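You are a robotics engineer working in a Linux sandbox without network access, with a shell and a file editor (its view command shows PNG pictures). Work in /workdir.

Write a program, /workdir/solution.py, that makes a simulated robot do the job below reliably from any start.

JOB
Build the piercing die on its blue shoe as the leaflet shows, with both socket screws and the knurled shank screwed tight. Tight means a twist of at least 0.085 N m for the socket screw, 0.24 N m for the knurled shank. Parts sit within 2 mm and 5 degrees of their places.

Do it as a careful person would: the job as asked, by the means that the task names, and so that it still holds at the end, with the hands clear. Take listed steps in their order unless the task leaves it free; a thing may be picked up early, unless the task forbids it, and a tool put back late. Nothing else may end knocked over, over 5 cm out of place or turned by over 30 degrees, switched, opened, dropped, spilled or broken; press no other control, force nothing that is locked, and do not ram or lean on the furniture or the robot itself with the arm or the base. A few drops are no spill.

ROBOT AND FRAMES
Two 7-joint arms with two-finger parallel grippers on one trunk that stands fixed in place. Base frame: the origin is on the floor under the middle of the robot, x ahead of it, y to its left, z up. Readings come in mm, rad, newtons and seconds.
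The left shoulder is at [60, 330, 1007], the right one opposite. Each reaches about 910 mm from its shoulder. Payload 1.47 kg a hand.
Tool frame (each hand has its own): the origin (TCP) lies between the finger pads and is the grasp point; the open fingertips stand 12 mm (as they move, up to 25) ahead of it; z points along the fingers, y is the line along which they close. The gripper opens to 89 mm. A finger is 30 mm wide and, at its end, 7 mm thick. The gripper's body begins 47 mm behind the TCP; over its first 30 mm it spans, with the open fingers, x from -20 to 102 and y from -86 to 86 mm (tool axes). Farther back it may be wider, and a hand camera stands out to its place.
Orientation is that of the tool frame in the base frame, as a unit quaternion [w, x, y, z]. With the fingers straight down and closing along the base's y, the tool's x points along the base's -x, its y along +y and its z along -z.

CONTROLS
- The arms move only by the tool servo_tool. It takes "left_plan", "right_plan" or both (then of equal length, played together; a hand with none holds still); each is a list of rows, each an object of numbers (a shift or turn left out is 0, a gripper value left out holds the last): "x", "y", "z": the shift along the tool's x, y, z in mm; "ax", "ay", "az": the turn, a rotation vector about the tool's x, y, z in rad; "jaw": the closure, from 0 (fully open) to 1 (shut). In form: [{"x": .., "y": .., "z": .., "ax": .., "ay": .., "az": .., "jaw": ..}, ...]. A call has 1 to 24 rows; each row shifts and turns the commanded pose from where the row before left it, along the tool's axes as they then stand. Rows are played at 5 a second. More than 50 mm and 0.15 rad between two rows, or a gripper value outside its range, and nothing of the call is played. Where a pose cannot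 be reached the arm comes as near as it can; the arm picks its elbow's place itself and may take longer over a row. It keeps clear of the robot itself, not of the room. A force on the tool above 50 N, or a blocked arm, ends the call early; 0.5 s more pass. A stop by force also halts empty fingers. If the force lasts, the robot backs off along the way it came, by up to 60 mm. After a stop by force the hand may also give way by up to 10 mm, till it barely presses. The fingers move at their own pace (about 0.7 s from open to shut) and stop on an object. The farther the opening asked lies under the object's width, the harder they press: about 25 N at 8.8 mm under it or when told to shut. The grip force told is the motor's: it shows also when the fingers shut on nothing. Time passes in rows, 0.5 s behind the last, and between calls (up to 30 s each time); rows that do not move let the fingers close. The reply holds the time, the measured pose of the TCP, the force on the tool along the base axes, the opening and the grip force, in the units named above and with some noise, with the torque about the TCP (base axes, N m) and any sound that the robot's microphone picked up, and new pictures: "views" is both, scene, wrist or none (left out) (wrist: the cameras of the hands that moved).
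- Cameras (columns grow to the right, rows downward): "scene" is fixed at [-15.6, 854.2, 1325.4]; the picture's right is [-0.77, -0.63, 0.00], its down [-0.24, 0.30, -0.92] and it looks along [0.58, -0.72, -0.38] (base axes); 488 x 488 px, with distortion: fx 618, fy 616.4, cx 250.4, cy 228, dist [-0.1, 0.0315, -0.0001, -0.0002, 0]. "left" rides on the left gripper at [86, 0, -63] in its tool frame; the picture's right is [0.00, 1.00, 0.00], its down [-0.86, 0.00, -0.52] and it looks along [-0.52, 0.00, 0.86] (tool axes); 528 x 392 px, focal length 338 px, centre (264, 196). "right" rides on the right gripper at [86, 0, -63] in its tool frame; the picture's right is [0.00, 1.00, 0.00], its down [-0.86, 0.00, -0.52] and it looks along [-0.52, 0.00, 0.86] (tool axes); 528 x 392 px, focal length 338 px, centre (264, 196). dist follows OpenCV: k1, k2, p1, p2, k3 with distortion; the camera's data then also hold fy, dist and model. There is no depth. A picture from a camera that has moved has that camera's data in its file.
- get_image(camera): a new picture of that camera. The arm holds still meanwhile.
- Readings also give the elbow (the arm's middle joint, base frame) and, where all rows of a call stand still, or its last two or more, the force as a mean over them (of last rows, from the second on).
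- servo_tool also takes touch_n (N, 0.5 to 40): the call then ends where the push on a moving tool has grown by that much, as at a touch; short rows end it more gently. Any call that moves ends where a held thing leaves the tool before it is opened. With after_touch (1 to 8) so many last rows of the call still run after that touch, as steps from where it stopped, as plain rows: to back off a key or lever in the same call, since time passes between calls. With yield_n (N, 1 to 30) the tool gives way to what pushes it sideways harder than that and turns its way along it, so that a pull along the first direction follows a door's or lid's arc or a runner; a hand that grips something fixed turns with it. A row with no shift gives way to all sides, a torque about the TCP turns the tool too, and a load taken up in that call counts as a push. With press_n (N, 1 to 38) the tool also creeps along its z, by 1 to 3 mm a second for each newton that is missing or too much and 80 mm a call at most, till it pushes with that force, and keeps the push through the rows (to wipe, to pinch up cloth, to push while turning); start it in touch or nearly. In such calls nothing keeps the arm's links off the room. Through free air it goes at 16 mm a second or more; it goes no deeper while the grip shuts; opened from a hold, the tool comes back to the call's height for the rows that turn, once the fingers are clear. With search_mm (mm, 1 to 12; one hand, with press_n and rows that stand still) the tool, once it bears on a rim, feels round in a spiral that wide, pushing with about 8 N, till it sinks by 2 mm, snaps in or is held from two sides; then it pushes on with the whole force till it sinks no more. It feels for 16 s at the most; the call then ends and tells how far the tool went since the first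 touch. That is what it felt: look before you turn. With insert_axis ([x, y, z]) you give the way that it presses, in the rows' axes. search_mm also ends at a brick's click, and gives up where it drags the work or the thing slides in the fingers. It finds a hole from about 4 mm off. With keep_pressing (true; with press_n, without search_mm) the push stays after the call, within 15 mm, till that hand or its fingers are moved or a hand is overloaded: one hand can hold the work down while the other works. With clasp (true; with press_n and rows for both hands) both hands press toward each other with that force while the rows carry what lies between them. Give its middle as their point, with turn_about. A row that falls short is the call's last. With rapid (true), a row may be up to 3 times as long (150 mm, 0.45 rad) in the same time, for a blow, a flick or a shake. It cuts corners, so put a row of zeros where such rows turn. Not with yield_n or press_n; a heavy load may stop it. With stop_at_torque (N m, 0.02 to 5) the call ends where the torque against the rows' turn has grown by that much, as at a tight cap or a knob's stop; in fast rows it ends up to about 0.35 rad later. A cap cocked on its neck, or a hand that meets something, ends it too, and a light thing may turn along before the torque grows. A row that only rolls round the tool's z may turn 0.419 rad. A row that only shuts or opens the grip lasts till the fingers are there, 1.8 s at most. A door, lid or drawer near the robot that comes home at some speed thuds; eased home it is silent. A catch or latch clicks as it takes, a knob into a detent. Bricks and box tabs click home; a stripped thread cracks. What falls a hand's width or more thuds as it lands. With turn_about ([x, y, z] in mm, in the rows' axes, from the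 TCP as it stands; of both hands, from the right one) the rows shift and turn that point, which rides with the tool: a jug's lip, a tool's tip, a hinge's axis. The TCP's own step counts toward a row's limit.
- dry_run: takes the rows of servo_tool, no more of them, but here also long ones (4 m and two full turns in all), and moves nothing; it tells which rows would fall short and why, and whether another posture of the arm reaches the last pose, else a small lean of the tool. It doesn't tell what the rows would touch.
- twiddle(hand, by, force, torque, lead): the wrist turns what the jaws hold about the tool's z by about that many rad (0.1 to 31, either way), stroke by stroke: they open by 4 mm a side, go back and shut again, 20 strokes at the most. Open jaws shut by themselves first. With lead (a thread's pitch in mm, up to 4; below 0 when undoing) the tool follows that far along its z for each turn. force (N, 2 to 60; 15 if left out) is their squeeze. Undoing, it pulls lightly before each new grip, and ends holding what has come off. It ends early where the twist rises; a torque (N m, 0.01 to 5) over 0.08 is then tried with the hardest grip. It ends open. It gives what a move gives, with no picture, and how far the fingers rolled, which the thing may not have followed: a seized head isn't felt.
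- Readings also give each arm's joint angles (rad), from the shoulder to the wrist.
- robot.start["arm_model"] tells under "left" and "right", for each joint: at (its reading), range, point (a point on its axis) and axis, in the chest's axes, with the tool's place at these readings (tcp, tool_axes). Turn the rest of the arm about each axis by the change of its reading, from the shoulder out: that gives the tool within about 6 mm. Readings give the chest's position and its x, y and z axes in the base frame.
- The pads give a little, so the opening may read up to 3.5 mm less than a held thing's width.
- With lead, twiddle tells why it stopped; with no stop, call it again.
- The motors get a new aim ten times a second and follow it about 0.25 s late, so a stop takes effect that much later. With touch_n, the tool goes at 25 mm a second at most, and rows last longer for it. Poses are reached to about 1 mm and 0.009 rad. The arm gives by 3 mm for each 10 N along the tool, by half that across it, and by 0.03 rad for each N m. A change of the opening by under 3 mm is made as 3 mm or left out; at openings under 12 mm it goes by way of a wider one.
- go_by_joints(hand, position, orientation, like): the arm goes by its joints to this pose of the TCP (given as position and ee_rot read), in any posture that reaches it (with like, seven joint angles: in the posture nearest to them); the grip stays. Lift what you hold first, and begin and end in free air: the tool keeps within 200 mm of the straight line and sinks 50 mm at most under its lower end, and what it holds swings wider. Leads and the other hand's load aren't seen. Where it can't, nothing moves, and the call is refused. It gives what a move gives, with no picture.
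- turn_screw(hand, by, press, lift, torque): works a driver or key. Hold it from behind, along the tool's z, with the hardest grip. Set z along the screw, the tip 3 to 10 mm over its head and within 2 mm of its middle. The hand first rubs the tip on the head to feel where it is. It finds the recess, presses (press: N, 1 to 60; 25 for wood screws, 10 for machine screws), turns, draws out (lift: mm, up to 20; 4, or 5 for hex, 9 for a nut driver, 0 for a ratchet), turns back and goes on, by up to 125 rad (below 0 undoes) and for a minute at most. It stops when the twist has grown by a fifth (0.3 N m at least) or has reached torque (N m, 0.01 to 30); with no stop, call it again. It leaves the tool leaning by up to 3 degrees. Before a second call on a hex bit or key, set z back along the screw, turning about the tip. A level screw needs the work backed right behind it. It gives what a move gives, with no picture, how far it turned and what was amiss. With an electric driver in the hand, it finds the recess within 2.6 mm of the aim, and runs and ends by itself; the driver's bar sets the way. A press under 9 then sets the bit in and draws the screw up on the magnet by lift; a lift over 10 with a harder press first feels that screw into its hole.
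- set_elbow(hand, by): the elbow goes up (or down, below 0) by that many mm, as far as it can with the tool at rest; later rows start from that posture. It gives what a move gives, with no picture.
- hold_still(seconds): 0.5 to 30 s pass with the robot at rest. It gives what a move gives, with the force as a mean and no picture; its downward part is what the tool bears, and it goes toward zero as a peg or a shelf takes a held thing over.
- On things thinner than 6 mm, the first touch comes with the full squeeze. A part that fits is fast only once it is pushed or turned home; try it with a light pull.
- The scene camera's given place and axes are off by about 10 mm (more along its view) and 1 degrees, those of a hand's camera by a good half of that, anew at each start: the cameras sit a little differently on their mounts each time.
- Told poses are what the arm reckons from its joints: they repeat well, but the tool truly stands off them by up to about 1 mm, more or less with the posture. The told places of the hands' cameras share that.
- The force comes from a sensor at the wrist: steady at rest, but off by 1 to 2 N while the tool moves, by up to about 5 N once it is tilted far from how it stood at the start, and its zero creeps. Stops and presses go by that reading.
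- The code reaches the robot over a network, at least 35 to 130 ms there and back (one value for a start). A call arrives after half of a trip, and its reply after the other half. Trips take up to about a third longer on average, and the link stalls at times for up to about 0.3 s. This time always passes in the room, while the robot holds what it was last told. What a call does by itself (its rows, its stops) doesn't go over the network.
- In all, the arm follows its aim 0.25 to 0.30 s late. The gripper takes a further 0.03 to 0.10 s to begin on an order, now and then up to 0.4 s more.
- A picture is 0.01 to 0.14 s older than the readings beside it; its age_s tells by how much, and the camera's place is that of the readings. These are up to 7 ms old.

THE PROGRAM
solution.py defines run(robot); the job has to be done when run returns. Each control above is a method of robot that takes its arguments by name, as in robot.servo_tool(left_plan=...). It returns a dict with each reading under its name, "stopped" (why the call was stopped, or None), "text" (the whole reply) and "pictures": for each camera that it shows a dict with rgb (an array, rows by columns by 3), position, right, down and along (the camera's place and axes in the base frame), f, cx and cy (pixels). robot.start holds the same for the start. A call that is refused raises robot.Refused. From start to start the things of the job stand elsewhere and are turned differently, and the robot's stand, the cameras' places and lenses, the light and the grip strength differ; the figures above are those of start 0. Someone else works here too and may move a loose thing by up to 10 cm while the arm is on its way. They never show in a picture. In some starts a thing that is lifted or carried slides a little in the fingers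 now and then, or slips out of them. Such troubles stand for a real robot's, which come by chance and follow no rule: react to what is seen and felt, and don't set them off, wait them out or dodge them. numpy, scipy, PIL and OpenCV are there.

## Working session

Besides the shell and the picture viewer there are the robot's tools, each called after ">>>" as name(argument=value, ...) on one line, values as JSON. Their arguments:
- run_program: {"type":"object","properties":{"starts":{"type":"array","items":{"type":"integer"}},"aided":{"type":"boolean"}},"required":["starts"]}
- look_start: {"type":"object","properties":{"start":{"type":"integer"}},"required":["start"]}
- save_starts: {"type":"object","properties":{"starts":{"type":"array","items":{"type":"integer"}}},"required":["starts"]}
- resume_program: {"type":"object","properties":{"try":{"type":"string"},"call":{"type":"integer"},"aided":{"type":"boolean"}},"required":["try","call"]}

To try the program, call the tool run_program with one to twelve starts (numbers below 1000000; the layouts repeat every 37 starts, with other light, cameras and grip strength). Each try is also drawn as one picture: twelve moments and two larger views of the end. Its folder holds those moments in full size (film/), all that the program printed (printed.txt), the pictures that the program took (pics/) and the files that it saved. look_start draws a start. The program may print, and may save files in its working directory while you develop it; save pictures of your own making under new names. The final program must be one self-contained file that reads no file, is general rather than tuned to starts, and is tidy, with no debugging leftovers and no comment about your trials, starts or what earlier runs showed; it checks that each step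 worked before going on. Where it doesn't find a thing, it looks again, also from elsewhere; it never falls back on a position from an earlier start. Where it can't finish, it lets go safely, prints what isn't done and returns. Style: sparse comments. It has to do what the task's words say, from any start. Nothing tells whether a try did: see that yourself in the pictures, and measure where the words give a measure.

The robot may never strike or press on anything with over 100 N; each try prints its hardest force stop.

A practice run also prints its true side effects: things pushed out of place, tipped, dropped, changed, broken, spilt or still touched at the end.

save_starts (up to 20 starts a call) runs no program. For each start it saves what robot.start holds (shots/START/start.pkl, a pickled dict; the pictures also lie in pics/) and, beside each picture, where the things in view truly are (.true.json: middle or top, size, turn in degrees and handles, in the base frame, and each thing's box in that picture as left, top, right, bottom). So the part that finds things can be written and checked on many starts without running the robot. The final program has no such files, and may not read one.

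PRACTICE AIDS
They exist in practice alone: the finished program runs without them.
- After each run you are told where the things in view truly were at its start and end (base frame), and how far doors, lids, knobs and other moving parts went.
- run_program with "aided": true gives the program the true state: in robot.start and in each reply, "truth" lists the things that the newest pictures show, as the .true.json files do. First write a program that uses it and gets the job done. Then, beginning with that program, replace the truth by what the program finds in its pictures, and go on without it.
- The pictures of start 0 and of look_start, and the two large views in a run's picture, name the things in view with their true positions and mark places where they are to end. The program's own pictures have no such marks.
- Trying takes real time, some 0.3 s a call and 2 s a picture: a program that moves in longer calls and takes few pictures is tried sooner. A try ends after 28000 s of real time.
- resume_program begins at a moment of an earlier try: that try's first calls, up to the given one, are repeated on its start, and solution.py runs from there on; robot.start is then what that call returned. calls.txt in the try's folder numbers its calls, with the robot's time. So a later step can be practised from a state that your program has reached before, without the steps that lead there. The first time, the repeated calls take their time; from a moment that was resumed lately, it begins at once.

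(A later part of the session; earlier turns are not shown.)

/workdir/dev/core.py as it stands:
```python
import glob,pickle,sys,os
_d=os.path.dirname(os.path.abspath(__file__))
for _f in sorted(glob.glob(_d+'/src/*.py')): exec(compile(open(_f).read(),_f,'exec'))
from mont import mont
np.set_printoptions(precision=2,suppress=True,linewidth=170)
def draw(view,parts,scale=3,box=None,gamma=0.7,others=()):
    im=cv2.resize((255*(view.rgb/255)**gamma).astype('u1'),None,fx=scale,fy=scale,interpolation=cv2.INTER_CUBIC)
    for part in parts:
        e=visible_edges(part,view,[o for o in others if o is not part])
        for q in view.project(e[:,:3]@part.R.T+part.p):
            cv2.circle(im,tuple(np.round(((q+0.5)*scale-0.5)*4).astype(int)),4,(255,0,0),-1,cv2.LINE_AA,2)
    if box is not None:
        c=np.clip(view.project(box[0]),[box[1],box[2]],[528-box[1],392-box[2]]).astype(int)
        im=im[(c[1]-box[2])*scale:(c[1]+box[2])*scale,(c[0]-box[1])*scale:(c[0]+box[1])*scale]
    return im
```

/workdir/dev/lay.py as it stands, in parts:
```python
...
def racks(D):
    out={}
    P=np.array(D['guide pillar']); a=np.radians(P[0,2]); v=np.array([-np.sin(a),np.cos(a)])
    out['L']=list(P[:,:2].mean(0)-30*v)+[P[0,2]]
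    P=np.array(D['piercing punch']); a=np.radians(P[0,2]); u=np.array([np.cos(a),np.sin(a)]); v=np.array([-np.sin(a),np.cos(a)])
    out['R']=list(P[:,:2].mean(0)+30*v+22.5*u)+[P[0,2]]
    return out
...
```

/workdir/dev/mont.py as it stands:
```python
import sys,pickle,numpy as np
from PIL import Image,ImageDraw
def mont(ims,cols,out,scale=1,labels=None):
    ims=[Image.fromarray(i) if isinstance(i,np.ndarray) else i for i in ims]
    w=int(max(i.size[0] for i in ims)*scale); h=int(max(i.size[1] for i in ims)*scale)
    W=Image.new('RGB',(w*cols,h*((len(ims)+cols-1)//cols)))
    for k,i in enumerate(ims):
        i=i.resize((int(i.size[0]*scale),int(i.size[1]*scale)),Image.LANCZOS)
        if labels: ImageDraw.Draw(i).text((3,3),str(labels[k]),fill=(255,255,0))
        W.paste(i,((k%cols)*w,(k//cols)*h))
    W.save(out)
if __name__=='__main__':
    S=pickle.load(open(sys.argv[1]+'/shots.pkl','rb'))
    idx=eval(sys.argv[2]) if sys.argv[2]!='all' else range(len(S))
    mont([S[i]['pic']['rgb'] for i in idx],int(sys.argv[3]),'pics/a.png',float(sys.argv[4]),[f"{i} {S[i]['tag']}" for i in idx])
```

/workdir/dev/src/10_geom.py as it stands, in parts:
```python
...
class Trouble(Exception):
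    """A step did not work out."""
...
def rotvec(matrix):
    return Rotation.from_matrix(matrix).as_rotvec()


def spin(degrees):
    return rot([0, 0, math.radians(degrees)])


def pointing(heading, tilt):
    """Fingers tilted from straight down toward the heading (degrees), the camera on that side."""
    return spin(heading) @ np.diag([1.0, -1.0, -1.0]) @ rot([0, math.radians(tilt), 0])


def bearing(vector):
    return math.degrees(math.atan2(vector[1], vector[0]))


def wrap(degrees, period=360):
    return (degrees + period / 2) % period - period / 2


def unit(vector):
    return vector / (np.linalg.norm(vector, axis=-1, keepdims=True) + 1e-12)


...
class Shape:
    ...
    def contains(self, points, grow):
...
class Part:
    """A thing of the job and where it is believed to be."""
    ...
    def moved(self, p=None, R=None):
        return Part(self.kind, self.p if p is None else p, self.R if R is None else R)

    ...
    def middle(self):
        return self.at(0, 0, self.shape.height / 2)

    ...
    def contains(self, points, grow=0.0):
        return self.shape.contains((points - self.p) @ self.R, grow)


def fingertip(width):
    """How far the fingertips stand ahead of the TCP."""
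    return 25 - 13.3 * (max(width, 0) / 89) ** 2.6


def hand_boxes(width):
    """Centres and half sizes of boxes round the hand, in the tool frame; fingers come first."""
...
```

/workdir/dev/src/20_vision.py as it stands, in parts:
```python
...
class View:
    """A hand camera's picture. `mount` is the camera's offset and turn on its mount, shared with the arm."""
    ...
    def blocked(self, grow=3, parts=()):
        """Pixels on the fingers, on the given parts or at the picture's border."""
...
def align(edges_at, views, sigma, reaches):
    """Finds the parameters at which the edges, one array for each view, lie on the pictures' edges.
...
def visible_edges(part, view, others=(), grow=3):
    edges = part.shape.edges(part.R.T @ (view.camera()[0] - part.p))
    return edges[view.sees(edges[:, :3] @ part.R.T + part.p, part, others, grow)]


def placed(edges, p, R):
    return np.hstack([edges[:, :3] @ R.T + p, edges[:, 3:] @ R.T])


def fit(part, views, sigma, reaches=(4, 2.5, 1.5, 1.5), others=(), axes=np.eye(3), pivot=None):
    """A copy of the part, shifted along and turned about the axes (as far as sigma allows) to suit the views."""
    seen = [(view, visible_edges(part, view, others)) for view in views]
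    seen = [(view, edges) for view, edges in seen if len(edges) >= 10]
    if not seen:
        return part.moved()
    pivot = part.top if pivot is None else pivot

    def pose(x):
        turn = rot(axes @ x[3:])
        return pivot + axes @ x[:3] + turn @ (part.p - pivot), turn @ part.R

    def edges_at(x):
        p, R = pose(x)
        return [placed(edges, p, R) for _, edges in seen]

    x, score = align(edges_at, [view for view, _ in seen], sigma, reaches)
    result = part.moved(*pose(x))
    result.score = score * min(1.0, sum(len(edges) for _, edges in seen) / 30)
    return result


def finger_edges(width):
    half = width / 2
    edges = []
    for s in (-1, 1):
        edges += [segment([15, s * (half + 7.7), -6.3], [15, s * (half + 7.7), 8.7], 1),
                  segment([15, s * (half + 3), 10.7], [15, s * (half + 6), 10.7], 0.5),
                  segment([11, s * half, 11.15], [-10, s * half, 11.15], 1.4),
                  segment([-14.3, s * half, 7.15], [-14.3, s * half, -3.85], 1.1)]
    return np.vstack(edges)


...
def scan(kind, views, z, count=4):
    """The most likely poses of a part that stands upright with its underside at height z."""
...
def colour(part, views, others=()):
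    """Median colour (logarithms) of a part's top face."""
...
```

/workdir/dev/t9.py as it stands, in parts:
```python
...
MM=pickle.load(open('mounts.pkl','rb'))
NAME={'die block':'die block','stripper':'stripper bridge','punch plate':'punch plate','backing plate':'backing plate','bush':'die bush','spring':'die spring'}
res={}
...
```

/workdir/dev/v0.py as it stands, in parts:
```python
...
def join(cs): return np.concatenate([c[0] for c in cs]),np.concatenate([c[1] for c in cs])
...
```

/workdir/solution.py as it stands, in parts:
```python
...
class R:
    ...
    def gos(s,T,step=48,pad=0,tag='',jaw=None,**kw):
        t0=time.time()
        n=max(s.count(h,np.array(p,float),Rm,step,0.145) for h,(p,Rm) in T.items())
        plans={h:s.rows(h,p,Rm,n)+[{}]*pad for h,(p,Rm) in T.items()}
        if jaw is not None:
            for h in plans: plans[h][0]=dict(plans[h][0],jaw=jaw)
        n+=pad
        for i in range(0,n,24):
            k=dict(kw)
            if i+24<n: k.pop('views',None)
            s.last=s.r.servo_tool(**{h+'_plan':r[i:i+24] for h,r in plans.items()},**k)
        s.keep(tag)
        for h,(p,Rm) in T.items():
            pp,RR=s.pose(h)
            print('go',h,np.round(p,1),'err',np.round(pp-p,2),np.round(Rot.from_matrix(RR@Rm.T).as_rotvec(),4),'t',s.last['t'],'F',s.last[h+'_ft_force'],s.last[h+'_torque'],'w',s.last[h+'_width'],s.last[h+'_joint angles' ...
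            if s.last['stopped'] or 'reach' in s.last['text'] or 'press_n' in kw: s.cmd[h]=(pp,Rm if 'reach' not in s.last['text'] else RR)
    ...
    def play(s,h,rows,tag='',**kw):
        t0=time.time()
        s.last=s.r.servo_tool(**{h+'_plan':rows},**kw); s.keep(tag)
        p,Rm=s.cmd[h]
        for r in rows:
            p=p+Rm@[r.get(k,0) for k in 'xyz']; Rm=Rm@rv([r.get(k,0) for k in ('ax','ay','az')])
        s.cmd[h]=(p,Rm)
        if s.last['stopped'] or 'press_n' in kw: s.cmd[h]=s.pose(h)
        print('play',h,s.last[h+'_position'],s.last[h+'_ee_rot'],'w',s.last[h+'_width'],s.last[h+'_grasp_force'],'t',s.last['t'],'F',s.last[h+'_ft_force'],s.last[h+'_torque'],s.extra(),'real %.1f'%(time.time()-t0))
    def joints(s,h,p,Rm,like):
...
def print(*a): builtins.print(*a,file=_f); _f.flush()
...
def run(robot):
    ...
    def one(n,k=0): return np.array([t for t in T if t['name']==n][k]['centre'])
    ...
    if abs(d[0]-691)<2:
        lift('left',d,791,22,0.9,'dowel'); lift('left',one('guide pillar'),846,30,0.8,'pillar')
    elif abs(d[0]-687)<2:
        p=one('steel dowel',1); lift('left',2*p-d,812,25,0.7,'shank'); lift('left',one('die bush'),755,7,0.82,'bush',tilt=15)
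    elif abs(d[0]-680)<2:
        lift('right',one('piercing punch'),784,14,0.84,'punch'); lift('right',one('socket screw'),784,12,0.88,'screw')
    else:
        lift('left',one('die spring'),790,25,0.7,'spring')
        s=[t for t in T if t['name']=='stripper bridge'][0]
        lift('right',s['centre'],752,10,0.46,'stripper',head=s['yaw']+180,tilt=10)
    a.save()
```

```bash
cd /workdir/dev/src; python3 - <<'E'
import re
s=open('20_vision.py').read()
a=s.index('def fit(part'); b=s.index('def finger_edges')
s=s[:a]+'''def fit(part, views, sigma, reaches=(4, 2.5, 1.5, 1.5), others=(), axes=np.eye(3), riders=()):
    """A copy of the part, shifted along and turned about the axes (as far as sigma allows) to suit the views.

    Riders move with the part and add their edges; others only hide it.
    """
    group = [part, *riders]
    seen = []
    for view in views:
        edges = np.vstack([placed(visible_edges(one, view, [o for o in [*group, *others] if o is not one]),
                                  one.p - part.top, one.R) for one in group])
        if len(edges) >= 10:
            seen.append((view, edges))
    if not seen:
        return part.moved()

    def edges_at(x):
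        return [placed(edges, part.top + axes @ x[:3], rot(axes @ x[3:])) for _, edges in seen]

    x, score = align(edges_at, [view for view, _ in seen], sigma, reaches)
    turn = rot(axes @ x[3:])
    result = part.moved(part.top + axes @ x[:3] + turn @ (part.p - part.top), turn @ part.R)
    result.score = score * min(1.0, sum(len(edges) for _, edges in seen) / 30)
    return result


'''+s[b:]
s+='''

def bench_colour(views):
    return np.log(np.median(np.vstack([view.rgb[~view.blocked(5)][::7] for view in views]), 0) + 4.0)


# Tints relative to the bench's mat: red minus green, blue minus green, and the range of brightness.
TINTS = {
    "shoe": (0.0, 0.36, -0.8, 0.8),
    "rack": (0.43, -0.26, -0.6, 0.9),
    "stripper": (0.34, -0.5, -0.6, 1.1),
    "die block": (0.21, 0.15, -0.35, 1.3),
    "punch plate": (0.21, 0.15, -0.2, 1.3),
    "backing plate": (0.18, 0.22, -1.8, -0.15),
    "bush": (0.14, 0.16, -2.2, -0.1),
    "spring": (-0.42, -0.27, -1.4, 0.6),
}


def tint_suits(part, views, mat):
    found = colour(part, views)
    if found is None:
        return False
    red, green, blue = found - mat
    want_red, want_blue, dark, bright = TINTS[part.kind]
    return math.hypot(red - green - want_red, blue - green - want_blue) < 0.27 and dark < green < bright
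'''
open('20_vision.py','w').write(s)
E
cat > 30_arm.py <<'E'


# ---------------------------------------------------------------- arms

OPEN = 88.8


def floats(values):
    return [float(v) for v in values]


class Arm:
    """Moves one arm by absolute poses. `p` and `R` follow the commanded pose, `held` is in the tool frame."""

    def __init__(self, robot, side):
        self.robot, self.side = robot, side
        self.sign = 1 if side == "left" else -1
        self.shoulder = np.array([60.0, 330.0 * self.sign, 1007.0])
        self.mount = np.zeros(6)
        self.reply = robot.start
        self.p, self.R = self.pose()
        self.readings = 1
        self.held = None
        self.parked = False

    def read(self, name):
        return np.array(self.reply[f"{self.side}_{name}"], float)

    def pose(self):
        w, x, y, z = self.read("ee_rot")
        return self.read("position"), Rotation.from_quat([x, y, z, w]).as_matrix()

    @property
    def width(self):
        return float(self.read("width"))

    def load(self, pose=None):
        """The held part in the base frame."""
        p, R = pose or self.pose()
        return self.held.moved(p + R @ self.held.p, R @ self.held.R)

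    def hold(self, part):
        p, R = self.pose()
        self.held = part.moved(R.T @ (part.p - p), R.T @ part.R)

    def wrist(self, p, R):
        """The tool's axis level with the wrist, and the wrist's place when the arm is stretched."""
        centre = p - 246.8 * R[:, 2]
        toward = self.shoulder - centre
        return centre, centre + 76 * unit(toward - (toward @ R[:, 2]) * R[:, 2])

    def spare_reach(self, p, R):
        return 648.8 - np.linalg.norm(self.shoulder - self.wrist(p, R)[1])

    def clearance(self, p, R, width, points, skip_fingers=False):
        """Distance from the hand and the forearm to the nearest of the points."""
        centres, halves = (part[4 * skip_fingers:] for part in hand_boxes(width))
        local = (points - p) @ R
        local = local[(abs(local[:, 0] - 25) < 115) & (abs(local[:, 1]) < 115) & (local[:, 2] < 50)]
        gap = 25.0
        if len(local):
            gap = np.sqrt((np.maximum(abs(local[:, None] - centres) - halves, 0) ** 2).sum(2).min())
        centre, wrist = self.wrist(p, R)
        tall = points[points[:, 2] > wrist[2] - 80]
        for a, b in ((centre, wrist), (wrist, self.shoulder)) if len(tall) else ():
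            t = np.clip((tall - a) @ (b - a) / ((b - a) @ (b - a)), 0, 1)
            gap = min(gap, np.linalg.norm(tall - a - t[:, None] * (b - a), axis=1).min() - 52)
        return min(gap, 25.0)

    def hang(self, R, width=None):
        """How far the hand and its load hang below the TCP."""
        centres, halves = hand_boxes(self.width if width is None else width)
        lowest = ((centres[:, None] + CORNERS * halves[:, None]) @ R[2]).min()
        if self.held:
            lowest = min(lowest, self.load((np.zeros(3), R)).cloud()[:, 2].min())
        return -lowest

    def rows_to(self, p, R, step):
        turn = rotvec(self.R.T @ R)
        n = max(1, math.ceil(max(np.linalg.norm(p - self.p) / step, np.linalg.norm(turn) / 0.14)))
        rows = [dict(zip(("x", "y", "z", "ax", "ay", "az"),
                         floats([*((self.R @ rot(turn * i / n)).T @ (p - self.p) / n), *(turn / n)])))
                for i in range(n)]
        self.p, self.R = np.array(p, float), R
        return rows

    def follow(self, *items, step=45.0, settle=1, look=False, free=True, **options):
        """Plays poses (p, R), openings (a number) and plain rows. Returns whether it got to the end."""
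        rows = []
        for item in items:
            if isinstance(item, tuple):
                rows += self.rows_to(np.array(item[0], float), item[1], step)
            else:
                rows.append(item if isinstance(item, dict) else {"jaw": float(np.clip(1 - item / OPEN, 0, 1))})
        rows += [{}] * settle
        self.parked = False
        for first in range(0, len(rows), 24):
            views = {"views": "wrist"} if look and first + 24 >= len(rows) else {}
            self.reply = self.robot.servo_tool(**{self.side + "_plan": rows[first:first + 24]}, **views, **options)
            if self.reply["stopped"] or "out of reach" in self.reply["text"]:
                self.resync()
                return False
        if "press_n" in options:
            self.resync()
        elif free and settle:
            self.readings = min(self.readings + 1, 6)
            p, R = self.pose()
            self.p = self.p + (p - self.p) / self.readings
            self.R = self.R @ rot(rotvec(self.R.T @ R) / self.readings)
        return True

    def resync(self):
        self.p, self.R = self.pose()
        self.readings = 0

    def go(self, *items, **options):
        if not self.follow(*items, **options):
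            raise Trouble(f"the {self.side} arm was stopped on its way")

    def approach(self, p, R, point, look=False):
        """Goes to a pose and corrects until a point that rides with the tool (given in its frame) is there."""
        self.go((p, R), step=20, look=look)
        for _ in range(3):
            now_p, now_R = self.pose()
            error = (p + R @ point - now_p - now_R @ point) * [1, 1, 0]
            if np.linalg.norm(error) < 0.4:
                break
            self.go((self.p + error, self.R), free=False, look=look)

    def view(self):
        picture = (self.reply.get("pictures") or {}).get(self.side)
        if picture is None:
            picture = self.robot.get_image(camera=self.side)["pictures"][self.side]
        return View(picture, self.read("position"), self.width, self.mount)

    def swing(self, p, R):
        """Goes by the joints to the posture with the elbow up and the camera on the far side."""
        x, y, z, w = Rotation.from_matrix(R).as_quat()
        self.reply = self.robot.go_by_joints(hand=self.side, position=floats(p), orientation=floats([w, x, y, z]),
                                             like=[0.3, 0.2, 0.0, 1.9, 0.0, 0.8, 0.0])
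        self.resync()
E
cat > 40_bench.py <<'E'


# ---------------------------------------------------------------- the bench

# What stands in the two racks: kind, place on the rack, height of the underside over the bench.
RACKS = {
    "left": [("pillar", -40, 30, 6), ("pillar", 40, 30, 6), ("dowel", -45, -30, 6), ("dowel", 0, -30, 6),
             ("shank", 45, -30, 7.5)],
    "right": [("punch", -45, -30, 6), ("punch", 0, -30, 6), ("screw", 45, -30, 6), ("screw", 45, 30, 6),
              ("tube", -30, 30, 22), ("key", -30, 30, 6)],
}
REST_HEIGHT = 13.0
FLAT = [3, 3, 0, 0, 0, 0.05]
UPRIGHT = [3, 3, 0, 0, 0, 0]


class Bench:
    """Knows where things are, and moves the arms among them."""

    def __init__(self, robot):
        self.robot = robot
        self.left, self.right = Arm(robot, "left"), Arm(robot, "right")
        self.z = 740.0
        self.shoe = None
        self.racks = {}
        self.loose = []
        self.built = []
        self.mat = None

    def other(self, arm):
        return self.right if arm is self.left else self.left

    def things(self, *except_for):
        everything = [self.shoe, *self.built, *self.racks.values(), *self.loose]
        return [part for part in everything if part and not any(part is e for e in except_for)]

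    def cloud(self, *except_for):
        return np.vstack([part.cloud() for part in self.things(*except_for)])

    def safe_height(self, arm, R, width=None):
        tallest = max([self.z + 118] + [part.cloud()[:, 2].max() for part in self.things()])
        return tallest + 18 + arm.hang(R, width)

    def way(self, arm, p, R):
        """Poses that lead up, across and down to the goal."""
        height = max(self.safe_height(arm, arm.R), self.safe_height(arm, R))
        poses = []
        if arm.p[2] < height:
            poses += [(np.array([*arm.p[:2], height]), arm.R), {}]
        if p[2] < height:
            poses += [(np.array([*p[:2], height]), R), {}]
        return poses + [(np.array(p, float), R)]

    def travel(self, arm, p, R, width=None, look=False):
        self.park(self.other(arm))
        way = self.way(arm, p, R)
        if width is not None:
            way.insert(2 if arm.p[2] < self.safe_height(arm, arm.R) else 0, width)
        arm.go(*way, step=32 if arm.held else 45, look=look)

    def park(self, arm):
        if not arm.parked:
            arm.go(*self.way(arm, [480, 390 * arm.sign, 1000], pointing(0, 20)))
            arm.parked = True

    def glance(self, arm, x, y, height=280, heading=0, tilt=28):
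        self.travel(arm, [x, y, self.z + height], pointing(heading, tilt), OPEN if not arm.held else None, look=True)
        return arm.view()

    def overview(self):
        """Pictures of the whole working area from both hands."""
        views = []
        for arm in (self.left, self.right):
            views += [self.glance(arm, x, y * arm.sign - 45, height, 0, tilt)
                      for x, y, height, tilt in ((600, 250, 280, 28), (760, 180, 230, 36), (590, 50, 260, 28))]
        return views

    def find(self, kind, views, z, count=1, known=()):
        """Up to `count` upright parts of that kind, other than the known ones."""
        found = []
        for guess in scan(kind, views, z, 3 * count + 6):
            if guess.score < 0.25 or any(k.contains(guess.middle, 2) or k.contains(guess.top, 2) for k in known):
                continue
            part = fit(guess, views, FLAT if guess.shape.slabs else UPRIGHT, others=known)
            if part.score > 0.45 and tint_suits(part, views, self.mat):
                found.append((guess.score + part.score, part))
        chosen = []
        for _, part in sorted(found, key=lambda pair: -pair[0]):
            if len(chosen) < count and not any(c.contains(part.middle, 5) for c in chosen):
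                chosen.append(part)
        return chosen

    def calibrate(self, arm, guess):
        views = []
        x, y = guess.p[:2]
        for dx, dy, height, heading, tilt in ((-30, 30, 175, -25, 30), (-30, 40, 165, -65, 30),
                                              (-50, 10, 160, 10, 18), (-25, 15, 165, -10, 40)):
            views.append(self.glance(arm, x + dx, y + dy * arm.sign, height, heading * arm.sign, tilt))
        start = max((scan("shoe", views[:1], self.z + dz, 1)[0] for dz in (-12, 0, 12)),
                    key=lambda part: part.score - (np.linalg.norm(part.p[:2] - guess.p[:2]) > 30))
        shoe = calibrate(start, views, arm.mount)
        if shoe.score < 0.6:
            raise Trouble(f"the {arm.side} camera could not be calibrated on the shoe")
        return shoe

    def survey(self):
        for arm in (self.left, self.right):
            arm.swing([520, 300 * arm.sign, 1020], pointing(0, 20))
            arm.parked = True
        views = self.overview()
        self.mat = bench_colour(views)
        guesses = [part for view in (views[2], views[5]) for dz in (-15, 0, 15)
                   for part in scan("shoe", [view], self.z + dz, 2) if tint_suits(part, [view], self.mat)]
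        if not guesses:
            raise Trouble("the shoe was not found")
        guess = max(guesses, key=lambda part: part.score)
        a, b = self.calibrate(self.right, guess), self.calibrate(self.left, guess)
        self.shoe = Part("shoe", (a.p + b.p) / 2, spin(a.yaw + wrap(b.yaw - a.yaw, 180) / 2))
        self.z = self.shoe.p[2]
        for rack in self.find("rack", views, self.z, 2, [self.shoe]):
            side = "left" if rack.p[1] > self.shoe.p[1] else "right"
            self.racks[side] = rack
            self.loose += [Part(kind, rack.at(u, v, z), rack.R) for kind, u, v, z in RACKS[side]]
        for kind, z, count in (("die block", 0, 1), ("stripper", 0, 1), ("punch plate", REST_HEIGHT, 1),
                               ("backing plate", REST_HEIGHT, 1), ("spring", 0, 2), ("bush", 0, 2)):
            self.loose += self.find(kind, views, self.z + z, count, self.things())
E
cat > 50_job.py <<'E'


# ---------------------------------------------------------------- the job

class Grip:
    """How a kind of part is taken and put: its width between the fingers, how deep the fingers go
    below its top, the tilts to choose from, and the height over its seat at which it enters."""

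    def __init__(self, width, depth, tilts, entry):
        self.width, self.depth, self.tilts, self.entry = width, depth, tilts, entry


GRIPS = {
    "dowel": Grip(8, 21, (25, 32, 40), 16),
    "die block": Grip(48, 12.5, (10, 18, 25, 32), 29),
    "bush": Grip(16, 7.5, (8, 14, 20, 28), 15),
    "stripper": Grip(48, 10, (10, 18, 25, 32), 14),
    "screw": Grip(10, 10, (12, 20, 28, 35), 30),
    "pillar": Grip(18, 40, (25, 32, 40), 16),
    "spring": Grip(26.5, 26, (25, 32, 18), 84),
    "punch plate": Grip(46, 8.5, (20, 26, 32), 34),
    "punch": Grip(14, 9, (12, 20, 28, 35), 38),
    "backing plate": Grip(46, 6.8, (12, 20, 26, 32), 24),
    "shank": Grip(25, 26, (25, 32), 15),
    "key": Grip(16, 19, (35, 42), 46),
}


def grasp_pose(part, R, depth, width):
    """The TCP's place at which the pads meet the part's upright axis and end `depth` below its top."""
    tip = fingertip(width)
    tilt = math.acos(-R[2, 2])
    p = part.top - R @ [-min(9.0, 28 * tilt), 0, tip]
    p[2] = part.top[2] - depth - (R @ [-12.5, 0, tip - 2.5])[2] + 2.5
    return p


class Job(Bench):
    def seat(self, kind, u, v, z):
        return Part(kind, self.shoe.at(u, v, z), self.shoe.R)

    def merit(self, arm, p, R, width, points):
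        """Rates a pose by its room and its spare reach, also at the height of travel."""
        reach = min(arm.spare_reach(p, R), arm.spare_reach([p[0], p[1], max(p[2] + 30, self.z + 185)], R) + 4)
        if reach < 3:
            return reach - 20
        return min(reach / 2, arm.clearance(p, R, width, points), 10)

    def headings(self, arm, part):
        radial = bearing(part.p - arm.shoulder)
        if part.shape.slabs:
            return [h for h in (radial + wrap(part.yaw + k - radial) for k in (0, 180)) if abs(h - radial) < 125]
        return [radial + d for d in range(-105, 106, 15)]

    def best_heading(self, arm, part, tilt, depth, opening, points):
        radial = bearing(part.p - arm.shoulder)
        options = []
        for heading in self.headings(arm, part):
            R = pointing(heading, tilt)
            p = grasp_pose(part, R, depth, GRIPS[part.kind].width)
            options.append((self.merit(arm, p, R, opening, points) - abs(heading - radial) / 100, heading))
        return max(options)

    def plan(self, part, seat):
        """The arm, tilt and headings that take the part and put it on its seat with the most room."""
        grip = GRIPS[part.kind]
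        points = self.cloud(part)
        options = []
        for arm in (self.left, self.right):
            for k, tilt in enumerate(grip.tilts):
                take, take_heading = self.best_heading(arm, part, tilt, grip.depth, grip.width + 12, points)
                put, put_heading = self.best_heading(arm, seat, tilt, min(grip.depth, 2 + self.free_depth(seat)),
                                                     grip.width + 7, self.taller(seat, points))
                merit = min(take, put) + 0.1 * (take + put) - 0.4 * k + 0.3 * (not arm.parked)
                options.append((merit, arm, tilt, take_heading, put_heading))
        best = max(options, key=lambda option: option[0])
        log("plan", part.kind, round(best[0], 1), best[1].side, *best[2:])
        if best[0] < 0:
            raise Trouble(f"there is no room to take the {part.kind}")
        return best[1:]

    def floor(self, seat):
        """The height of the surface that the fingers come down toward at a seat."""
        if seat.shape.slabs:
            return seat.p[2]
        return max(part.top[2] for part in [self.shoe, *self.built]
                   if part.shape.slabs and part.contains(np.array([*seat.p[:2], part.middle[2]]), 3))

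    def free_depth(self, seat):
        return seat.top[2] - self.floor(seat) - 3

    def taller(self, seat, points):
        return points[points[:, 2] > self.floor(seat) + 0.5]

    def take(self, arm, part, heading, tilt):
        grip = GRIPS[part.kind]
        R = pointing(heading, tilt)
        p = grasp_pose(part, R, grip.depth, grip.width)
        self.travel(arm, p + UP * (grip.depth + (40 if part.shape.slabs else 22)), R, max(grip.width + 22, 34), True)
        view = arm.view()
        seen = part
        for reaches in ((9, 6, 4), (3, 2, 1.5, 1.5)):
            seen = fit(seen, [view], FLAT if part.shape.slabs else UPRIGHT, reaches, self.things(part))
        log("seen", part.kind, seen.p - part.p, round(seen.yaw - part.yaw, 2), "score", round(seen.score, 2), view, seen)
        if seen.score < 0.35:
            raise Trouble(f"the {part.kind} is not where it was")
        R = pointing(heading + wrap(seen.yaw - part.yaw), tilt)
        p = grasp_pose(seen, R, grip.depth, grip.width)
        arm.go(grip.width + 12, (p + UP * (grip.depth + 3), R), settle=0)
        if not arm.follow((p, R), step=8, touch_n=7):
            raise Trouble(f"the fingers met something beside the {part.kind}")
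        arm.go(0, {}, free=False)
        log("shut", arm.width, arm.read("grasp_force"), arm.read("ft_force"))
        if abs(arm.width - grip.width) > 2.5:
            raise Trouble(f"the {part.kind} is not between the fingers")
        arm.hold(seen)
        arm.held.p[1] = 0
        arm.held.R = R.T @ seen.R if not seen.shape.slabs else rot(rotvec(R.T @ seen.R))
        self.loose = [other for other in self.loose if other is not part]
        arm.go((arm.p + UP * 25, arm.R), step=9, settle=0)

    def pose_for(self, arm, seat, heading):
        """The tool's pose that puts the held part on the seat."""
        if seat.shape.slabs:
            options = [seat.R @ spin(k) @ arm.held.R.T for k in (0, 180)]
        else:
            options = [spin(k) @ arm.held.R.T for k in range(0, 360, 3)]
        R = min(options, key=lambda R: abs(wrap(bearing(np.cross(R[:, 1], -UP)) - heading)))
        return seat.p - R @ arm.held.p, R

    def look_at_die(self, arm, seat):
        """The seat as this hand's camera sees it from here."""
        view = arm.view()
        hidden = [arm.load()] if arm.held else []
        shoe = fit(self.shoe, [view], [2, 2, 1, 0, 0, 0.01], (5, 3, 2, 1.5, 1.5), hidden + self.loose, riders=self.built)
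        turn = shoe.R @ self.shoe.R.T
        found = seat.moved(shoe.p + turn @ (seat.p - self.shoe.p), turn @ seat.R)
        log("die", found.p - seat.p, round(shoe.yaw - self.shoe.yaw, 2), "score", round(shoe.score, 2))
        return found

    def put(self, arm, seat, heading):
        grip = GRIPS[seat.kind]
        p, R = self.pose_for(arm, seat, heading)
        self.travel(arm, p + UP * (grip.entry + 22), R, look=True)
        view = arm.view()
        load = arm.load()
        tool = arm.pose()[1]
        inhand = fit(load, [view], [2, 0.5, 2, 0, 0.05, 0], axes=tool)
        log("inhand", tool.T @ (inhand.top - load.top), tool.T @ (inhand.p - load.p), round(inhand.score, 2), view, inhand, *self.things())
        seat = self.look_at_die(arm, seat)
        p, R = self.pose_for(arm, seat, heading)
        arm.approach(p + UP * (grip.entry + 3), R, arm.held.p)
        log("above", arm.load().p - seat.p)
        early = max(0.0, grip.depth - self.free_depth(seat) - 1.5)
        goal = arm.p - UP * (grip.entry + 3 - (early if early else -3))
        done = arm.follow((goal, arm.R), step=5, touch_n=14, free=False)
        log("down", done, "early", round(early, 1), arm.load().p - seat.p, arm.read("ft_force"), arm.reply["stopped"])
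        if not done and arm.load().p[2] - seat.p[2] > early + 4:
            arm.follow({}, {}, press_n=20, search_mm=4, insert_axis=floats(-arm.R[2]), settle=0)
            log("search", arm.load().p - seat.p, arm.read("ft_force"), arm.reply["text"])
        arm.go(grip.width + 7, {}, free=False)
        arm.held = None
        arm.go((arm.p + UP * (grip.depth + 15), arm.R), step=15, settle=0)
        arm.go(max(grip.width + 22, 40), look=True)
        seat2 = self.look_at_die(arm, seat)
        view = arm.view()
        seen = fit(seat2, [view], [0.2, 0.2, 4, 0, 0, 0], (8, 5, 3, 2, 1.5), self.things())
        log("seated", seen.p - seat2.p, round(seen.score, 2), view, seen)

    def install(self, kind, u, v, z):
        seat = self.seat(kind, u, v, z)
        parts = [part for part in self.loose if part.kind == kind]
        if not parts:
            raise Trouble(f"no {kind} was found")
        part = parts[0]
        arm, tilt, take_heading, put_heading = self.plan(part, seat)
        self.take(arm, part, take_heading, tilt)
        self.put(arm, seat, put_heading)
        self.built.append(seat)

    def build(self):
        self.survey()
        log("survey", [(p.kind, p.p.round(1).tolist(), round(p.yaw, 1), round(p.score, 2)) for p in self.things()])
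        for s in (-1, 1):
            self.install("dowel", 46 * s, 12 * s, 6)
        self.install("die block", 0, 0, 22)
        for s in (-1, 1):
            self.install("bush", 19 * s, 0, 22)
        self.install("stripper", 0, 0, 37)
        for s in (-1, 1):
            self.install("screw", 46 * s, -12 * s, 24)
        for s in (-1, 1):
            self.install("pillar", 85 * s, 0, 6)
        for s in (-1, 1):
            self.install("spring", 85 * s, 0, 22)


def run(robot):
    job = Job(robot)
    try:
        job.build()
    except Trouble as trouble:
        print("Not done:", trouble)
E
cd ..; cat > hooks.py <<'E'


# ---- development hooks
import pickle as _pickle, time as _time, traceback as _tb
np.set_printoptions(precision=2, suppress=True, linewidth=200)
_L = open("log.txt", "w")
_REC = []
_STATE = {"t": 0, "n": 0, "truth": {}}
def log(*a):
    txt = [x for x in a if not isinstance(x, (View, Part))]
    views = [x for x in a if isinstance(x, View)]
    tag = ""
    if views:
        v = views[0]
        _REC.append(dict(tag=" ".join(str(x) for x in txt[:2])[:24], rgb=v.rgb, focal=v.focal, centre=v.centre, tool_R=v.tool_R, tcp=v.tcp, width=v.width, mount=v.mount.copy(),
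                         parts=[(x.kind, x.p.copy(), x.R.copy()) for x in a if isinstance(x, Part)]))
        tag = "#%d" % (len(_REC) - 1)
    print("%4d %5.0f" % (_STATE["n"], _STATE["t"]), *[round(float(x), 2) if isinstance(x, float) else x for x in txt], tag, file=_L, flush=True)
class _Spy:
    def __init__(s, r): s._r = r; s.start = r.start; s.Refused = r.Refused
    def __getattr__(s, k):
        f = getattr(s._r, k)
        def g(**kw):
            r = f(**kw); _STATE["n"] += 1
            if "t" in r: _STATE["t"] = r["t"]
            if r.get("truth") is not None: _STATE["truth"] = r["truth"]
            ex = [l for l in r.get("text", "").split("\n") if l and not l.startswith(("t:", "left_", "right_", "chest", "truth")) and "joints allow" not in l and "picture" not in l[:30]]
            if ex and k != "get_image": log("  *", k, " | ".join(ex)[:420])
            return r
        return g
_run = run
def run(robot):
    t0 = _time.time()
    try:
        _run(_Spy(robot))
    except Exception:
        log(_tb.format_exc()); print(_tb.format_exc()[-600:])
    log("end real", _time.time() - t0, "cpu", _time.process_time())
    _pickle.dump(_REC, open("rec.pkl", "wb"))
E
cat > build.sh <<'E'
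#!/bin/bash
cd /workdir/dev; cat src/*.py $@ hooks.py > ../solution.py; python3 -m py_compile ../solution.py; rm -rf ../__pycache__
E
chmod +x build.sh; ./build.sh; cat >> core.py <<'E'
def log(*a): pass
def recs(run):
    out=[]
    for r in pickle.load(open(f'/workdir/runs/{run}/rec.pkl','rb')):
        v=View.__new__(View); v.__dict__.update({k:r[k] for k in('rgb','focal','centre','tool_R','tcp','width','mount')})
        v.image=cv2.GaussianBlur(16*np.sqrt(v.rgb.astype(np.float32)+6),(0,0),0.6)
        out.append((r['tag'],v,[Part(*p) for p in r['parts']]))
    return out
E
cat > show.py <<'E'
from core import *
R=recs(sys.argv[1]); idx=eval(sys.argv[2]) if sys.argv[2]!='all' else range(len(R))
cols=int(sys.argv[3]); hw=int(sys.argv[4]); hh=int(sys.argv[5]); sc=int(sys.argv[6])
mont([draw(R[i][1],R[i][2],sc,((R[i][2][0].middle if R[i][2] else R[i][1].tcp),hw,hh),others=R[i][2]) for i in idx],cols,'/workdir/pics/a.png',1,[f'{i} {R[i][0]}' for i in idx])
E
```

```text
(no output)
```

>>> run_program(starts=[0,1,2,3])

```text
start 0: the program ran to its end; ended at 305 s after 142 calls; force stops 0; side effects: none; picture: runs/009_start0/film.png
truly, at the start (base frame, mm): die block middle [599.0, 185.0, 747.0], turned -87.0 degrees; stripper bridge middle [587.0, -290.0, 746.0], turned -79.0 degrees; punch plate middle [878.0, 71.0, 758.0], turned -90.0 degrees; backing plate middle [829.0, -161.0, 757.0], turned -83.0 degrees; guide pillar middle [751.0, 244.0, 796.0], turned -82.0 degrees; die spring middle [524.0, -46.0, 765.0], turned -101.0 degrees; steel dowel middle [691.0, 241.0, 768.0], turned -82.0 degrees; die bush middle [693.0, 96.0, 747.0], turned -115.0 degrees; piercing punch middle [689.0, -233.0, 765.0], turned -91.0 degrees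; guide pillar middle [762.0, 164.0, 796.0], turned -82.0 degrees; die spring middle [631.0, -176.0, 765.0], turned -86.0 degrees; steel dowel middle [697.0, 196.0, 768.0], turned -82.0 degrees; die bush middle [598.0, -32.0, 747.0], turned -113.0 degrees; piercing punch middle [688.0, -278.0, 765.0], turned -91.0 degrees; socket screw middle [688.0, -323.0, 765.0], turned -91.0 degrees; socket screw middle [748.0, -323.0, 765.0], turned -91.0 degrees
truly, at the end (base frame, mm): die block middle [710.0, -50.0, 770.0], turned -90.0 degrees; stripper bridge middle [710.0, -50.0, 783.0], turned 90.0 degrees; punch plate middle [878.0, 71.0, 758.0], turned -90.0 degrees; backing plate middle [829.0, -161.0, 757.0], turned -83.0 degrees; guide pillar middle [710.0, 35.0, 796.0], turned -101.0 degrees; die spring middle [524.0, -46.0, 765.0], turned -101.0 degrees; steel dowel middle [698.0, -4.0, 768.0], turned -102.0 degrees; piercing punch middle [689.0, -232.0, 765.0], turned -91.0 degrees; guide pillar middle [736.0, 161.0, 797.0], turned -80.0 degrees; die spring middle [631.0, -176.0, 765.0], turned -86.0 degrees; die bush middle [710.0, -31.0, 769.0], turned -121.0 degrees; piercing punch middle [688.0, -277.0, 765.0], turned -91.0 degrees; socket screw middle [722.0, -4.0, 780.0], turned -63.0 degrees; socket screw middle [698.0, -96.0, 780.0], turned -119.0 degrees; knurled shank middle [702.0, 151.0, 780.0], turned -83.0 degrees; pin block middle [726.0, 200.0, 751.0], turned -83.0 degrees
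Not done: the left arm was stopped on its way

start 1: the program ran to its end; ended at 207 s after 94 calls; force stops 0; side effects: none; picture: runs/009_start1/film.png
truly, at the start (base frame, mm): die block middle [560.0, 190.0, 747.0], turned -107.0 degrees; stripper bridge middle [567.0, -252.0, 746.0], turned -69.0 degrees; punch plate middle [842.0, 78.0, 758.0], turned -95.0 degrees; backing plate middle [879.0, -156.0, 757.0], turned -94.0 degrees; guide pillar middle [738.0, 193.0, 796.0], turned -102.0 degrees; die spring middle [551.0, -53.0, 765.0], turned -90.0 degrees; steel dowel middle [680.0, 211.0, 768.0], turned -102.0 degrees; die bush middle [612.0, 5.0, 747.0], turned -105.0 degrees; piercing punch middle [682.0, -242.0, 765.0], turned -75.0 degrees; guide pillar middle [721.0, 115.0, 796.0], turned -102.0 degrees; die spring middle [599.0, -132.0, 765.0], turned -107.0 degrees; steel dowel middle [671.0, 167.0, 768.0], turned -102.0 degrees; die bush middle [628.0, -39.0, 747.0], turned -82.0 degrees; piercing punch middle [693.0, -285.0, 765.0], turned -75.0 degrees; socket screw middle [705.0, -329.0, 765.0], turned -75.0 degrees; socket screw middle [763.0, -314.0, 765.0], turned -75.0 degrees
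truly, at the end (base frame, mm): die block middle [710.0, -50.0, 770.0], turned -90.0 degrees; stripper bridge middle [565.0, -253.0, 746.0], turned -71.0 degrees; punch plate middle [842.0, 78.0, 758.0], turned -95.0 degrees; backing plate middle [879.0, -156.0, 757.0], turned -94.0 degrees; guide pillar middle [738.0, 193.0, 796.0], turned -102.0 degrees; die spring middle [551.0, -53.0, 765.0], turned -90.0 degrees; steel dowel middle [698.0, -4.0, 768.0], turned -102.0 degrees; die bush middle [710.0, -31.0, 769.0], turned -105.0 degrees; piercing punch middle [682.0, -242.0, 765.0], turned -75.0 degrees; guide pillar middle [721.0, 115.0, 796.0], turned -102.0 degrees; die spring middle [599.0, -132.0, 765.0], turned -107.0 degrees; steel dowel middle [722.0, -96.0, 768.0], turned -89.0 degrees; die bush middle [710.0, -69.0, 769.0], turned 16.0 degrees; piercing punch middle [693.0, -285.0, 765.0], turned -75.0 degrees; socket screw middle [705.0, -329.0, 765.0], turned -75.0 degrees; socket screw middle [763.0, -314.0, 765.0], turned -75.0 degrees
Not done: the right arm was stopped on its way

start 2: the program ran to its end; ended at 173 s after 73 calls; force stops 0; side effects: none; picture: runs/009_start2/film.png
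truly, at the start (base frame, mm): die block middle [588.0, 187.0, 747.0], turned -80.0 degrees; stripper bridge middle [598.0, -313.0, 746.0], turned -93.0 degrees; punch plate middle [874.0, 59.0, 758.0], turned -91.0 degrees; backing plate middle [836.0, -220.0, 757.0], turned -79.0 degrees; guide pillar middle [750.0, 236.0, 796.0], turned -92.0 degrees; die spring middle [615.0, 43.0, 765.0], turned -57.0 degrees; steel dowel middle [690.0, 243.0, 768.0], turned -92.0 degrees; die bush middle [620.0, -31.0, 747.0], turned -60.0 degrees; piercing punch middle [666.0, -261.0, 765.0], turned -92.0 degrees; guide pillar middle [748.0, 156.0, 796.0], turned -92.0 degrees; die spring middle [549.0, -149.0, 765.0], turned -61.0 degrees; steel dowel middle [689.0, 198.0, 768.0], turned -92.0 degrees; die bush middle [657.0, -192.0, 747.0], turned -101.0 degrees; piercing punch middle [665.0, -306.0, 765.0], turned -92.0 degrees; socket screw middle [663.0, -351.0, 765.0], turned -92.0 degrees; socket screw middle [723.0, -353.0, 765.0], turned -92.0 degrees
truly, at the end (base frame, mm): die block middle [710.0, -49.0, 770.0], turned -90.0 degrees; stripper bridge middle [598.0, -313.0, 746.0], turned -93.0 degrees; punch plate middle [874.0, 59.0, 758.0], turned -91.0 degrees; backing plate middle [836.0, -220.0, 757.0], turned -79.0 degrees; guide pillar middle [750.0, 236.0, 796.0], turned -92.0 degrees; die spring middle [615.0, 43.0, 765.0], turned -57.0 degrees; steel dowel middle [698.0, -4.0, 768.0], turned -102.0 degrees; die bush middle [710.0, -31.0, 769.0], turned -59.0 degrees; piercing punch middle [666.0, -261.0, 765.0], turned -92.0 degrees; guide pillar middle [747.0, 156.0, 796.0], turned -92.0 degrees; die spring middle [549.0, -149.0, 765.0], turned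 -61.0 degrees; steel dowel middle [722.0, -96.0, 769.0], turned -112.0 degrees; die bush middle [715.0, -208.0, 747.0], turned -103.0 degrees; piercing punch middle [665.0, -306.0, 765.0], turned -92.0 degrees; knurled shank middle [687.0, 153.0, 780.0], turned -92.0 degrees; pin block middle [695.0, -307.0, 767.0], turned -92.0 degrees
Not done: the bush is not where it was

start 3: the program ran to its end; ended at 409 s after 175 calls; force stops 0; side effects: none; picture: runs/009_start3/film.png
truly, at the start (base frame, mm): die block middle [553.0, 158.0, 747.0], turned -75.0 degrees; stripper bridge middle [565.0, -271.0, 746.0], turned -100.0 degrees; punch plate middle [821.0, 77.0, 758.0], turned -93.0 degrees; backing plate middle [858.0, -197.0, 757.0], turned -92.0 degrees; guide pillar middle [718.0, 251.0, 796.0], turned -78.0 degrees; die spring middle [626.0, 38.0, 765.0], turned -80.0 degrees; steel dowel middle [658.0, 244.0, 768.0], turned -78.0 degrees; die bush middle [625.0, -25.0, 747.0], turned -60.0 degrees; piercing punch middle [670.0, -264.0, 765.0], turned -96.0 degrees; guide pillar middle [734.0, 172.0, 796.0], turned -78.0 degrees; die spring middle [530.0, -64.0, 765.0], turned -83.0 degrees; steel dowel middle [667.0, 199.0, 768.0], turned -78.0 degrees; die bush middle [579.0, -130.0, 747.0], turned -80.0 degrees; piercing punch middle [665.0, -309.0, 765.0], turned -96.0 degrees; socket screw middle [660.0, -354.0, 765.0], turned -96.0 degrees; socket screw middle [719.0, -360.0, 765.0], turned -96.0 degrees
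truly, at the end (base frame, mm): die block middle [711.0, -49.0, 769.0], turned -90.0 degrees; stripper bridge middle [711.0, -50.0, 787.0], turned -90.0 degrees; punch plate middle [821.0, 77.0, 758.0], turned -93.0 degrees; backing plate middle [858.0, -197.0, 757.0], turned -92.0 degrees; guide pillar middle [710.0, 35.0, 796.0], turned -96.0 degrees; die spring middle [711.0, 35.0, 787.0], turned -77.0 degrees; piercing punch middle [670.0, -264.0, 765.0], turned -96.0 degrees; guide pillar middle [710.0, -135.0, 796.0], turned -98.0 degrees; die spring middle [710.0, -134.0, 787.0], turned -80.0 degrees; die bush middle [711.0, -30.0, 778.0], turned -75.0 degrees; piercing punch middle [665.0, -309.0, 765.0], turned -96.0 degrees; socket screw middle [779.0, -6.0, 744.0], turned -109.0 degrees; socket screw middle [698.0, -96.0, 780.0], turned -120.0 degrees; knurled shank middle [676.0, 155.0, 780.0], turned -78.0 degrees; die shoe middle [710.0, -50.0, 751.0], turned -90.0 degrees; hex key middle [728.0, -286.0, 802.0], turned -96.0 degrees
```

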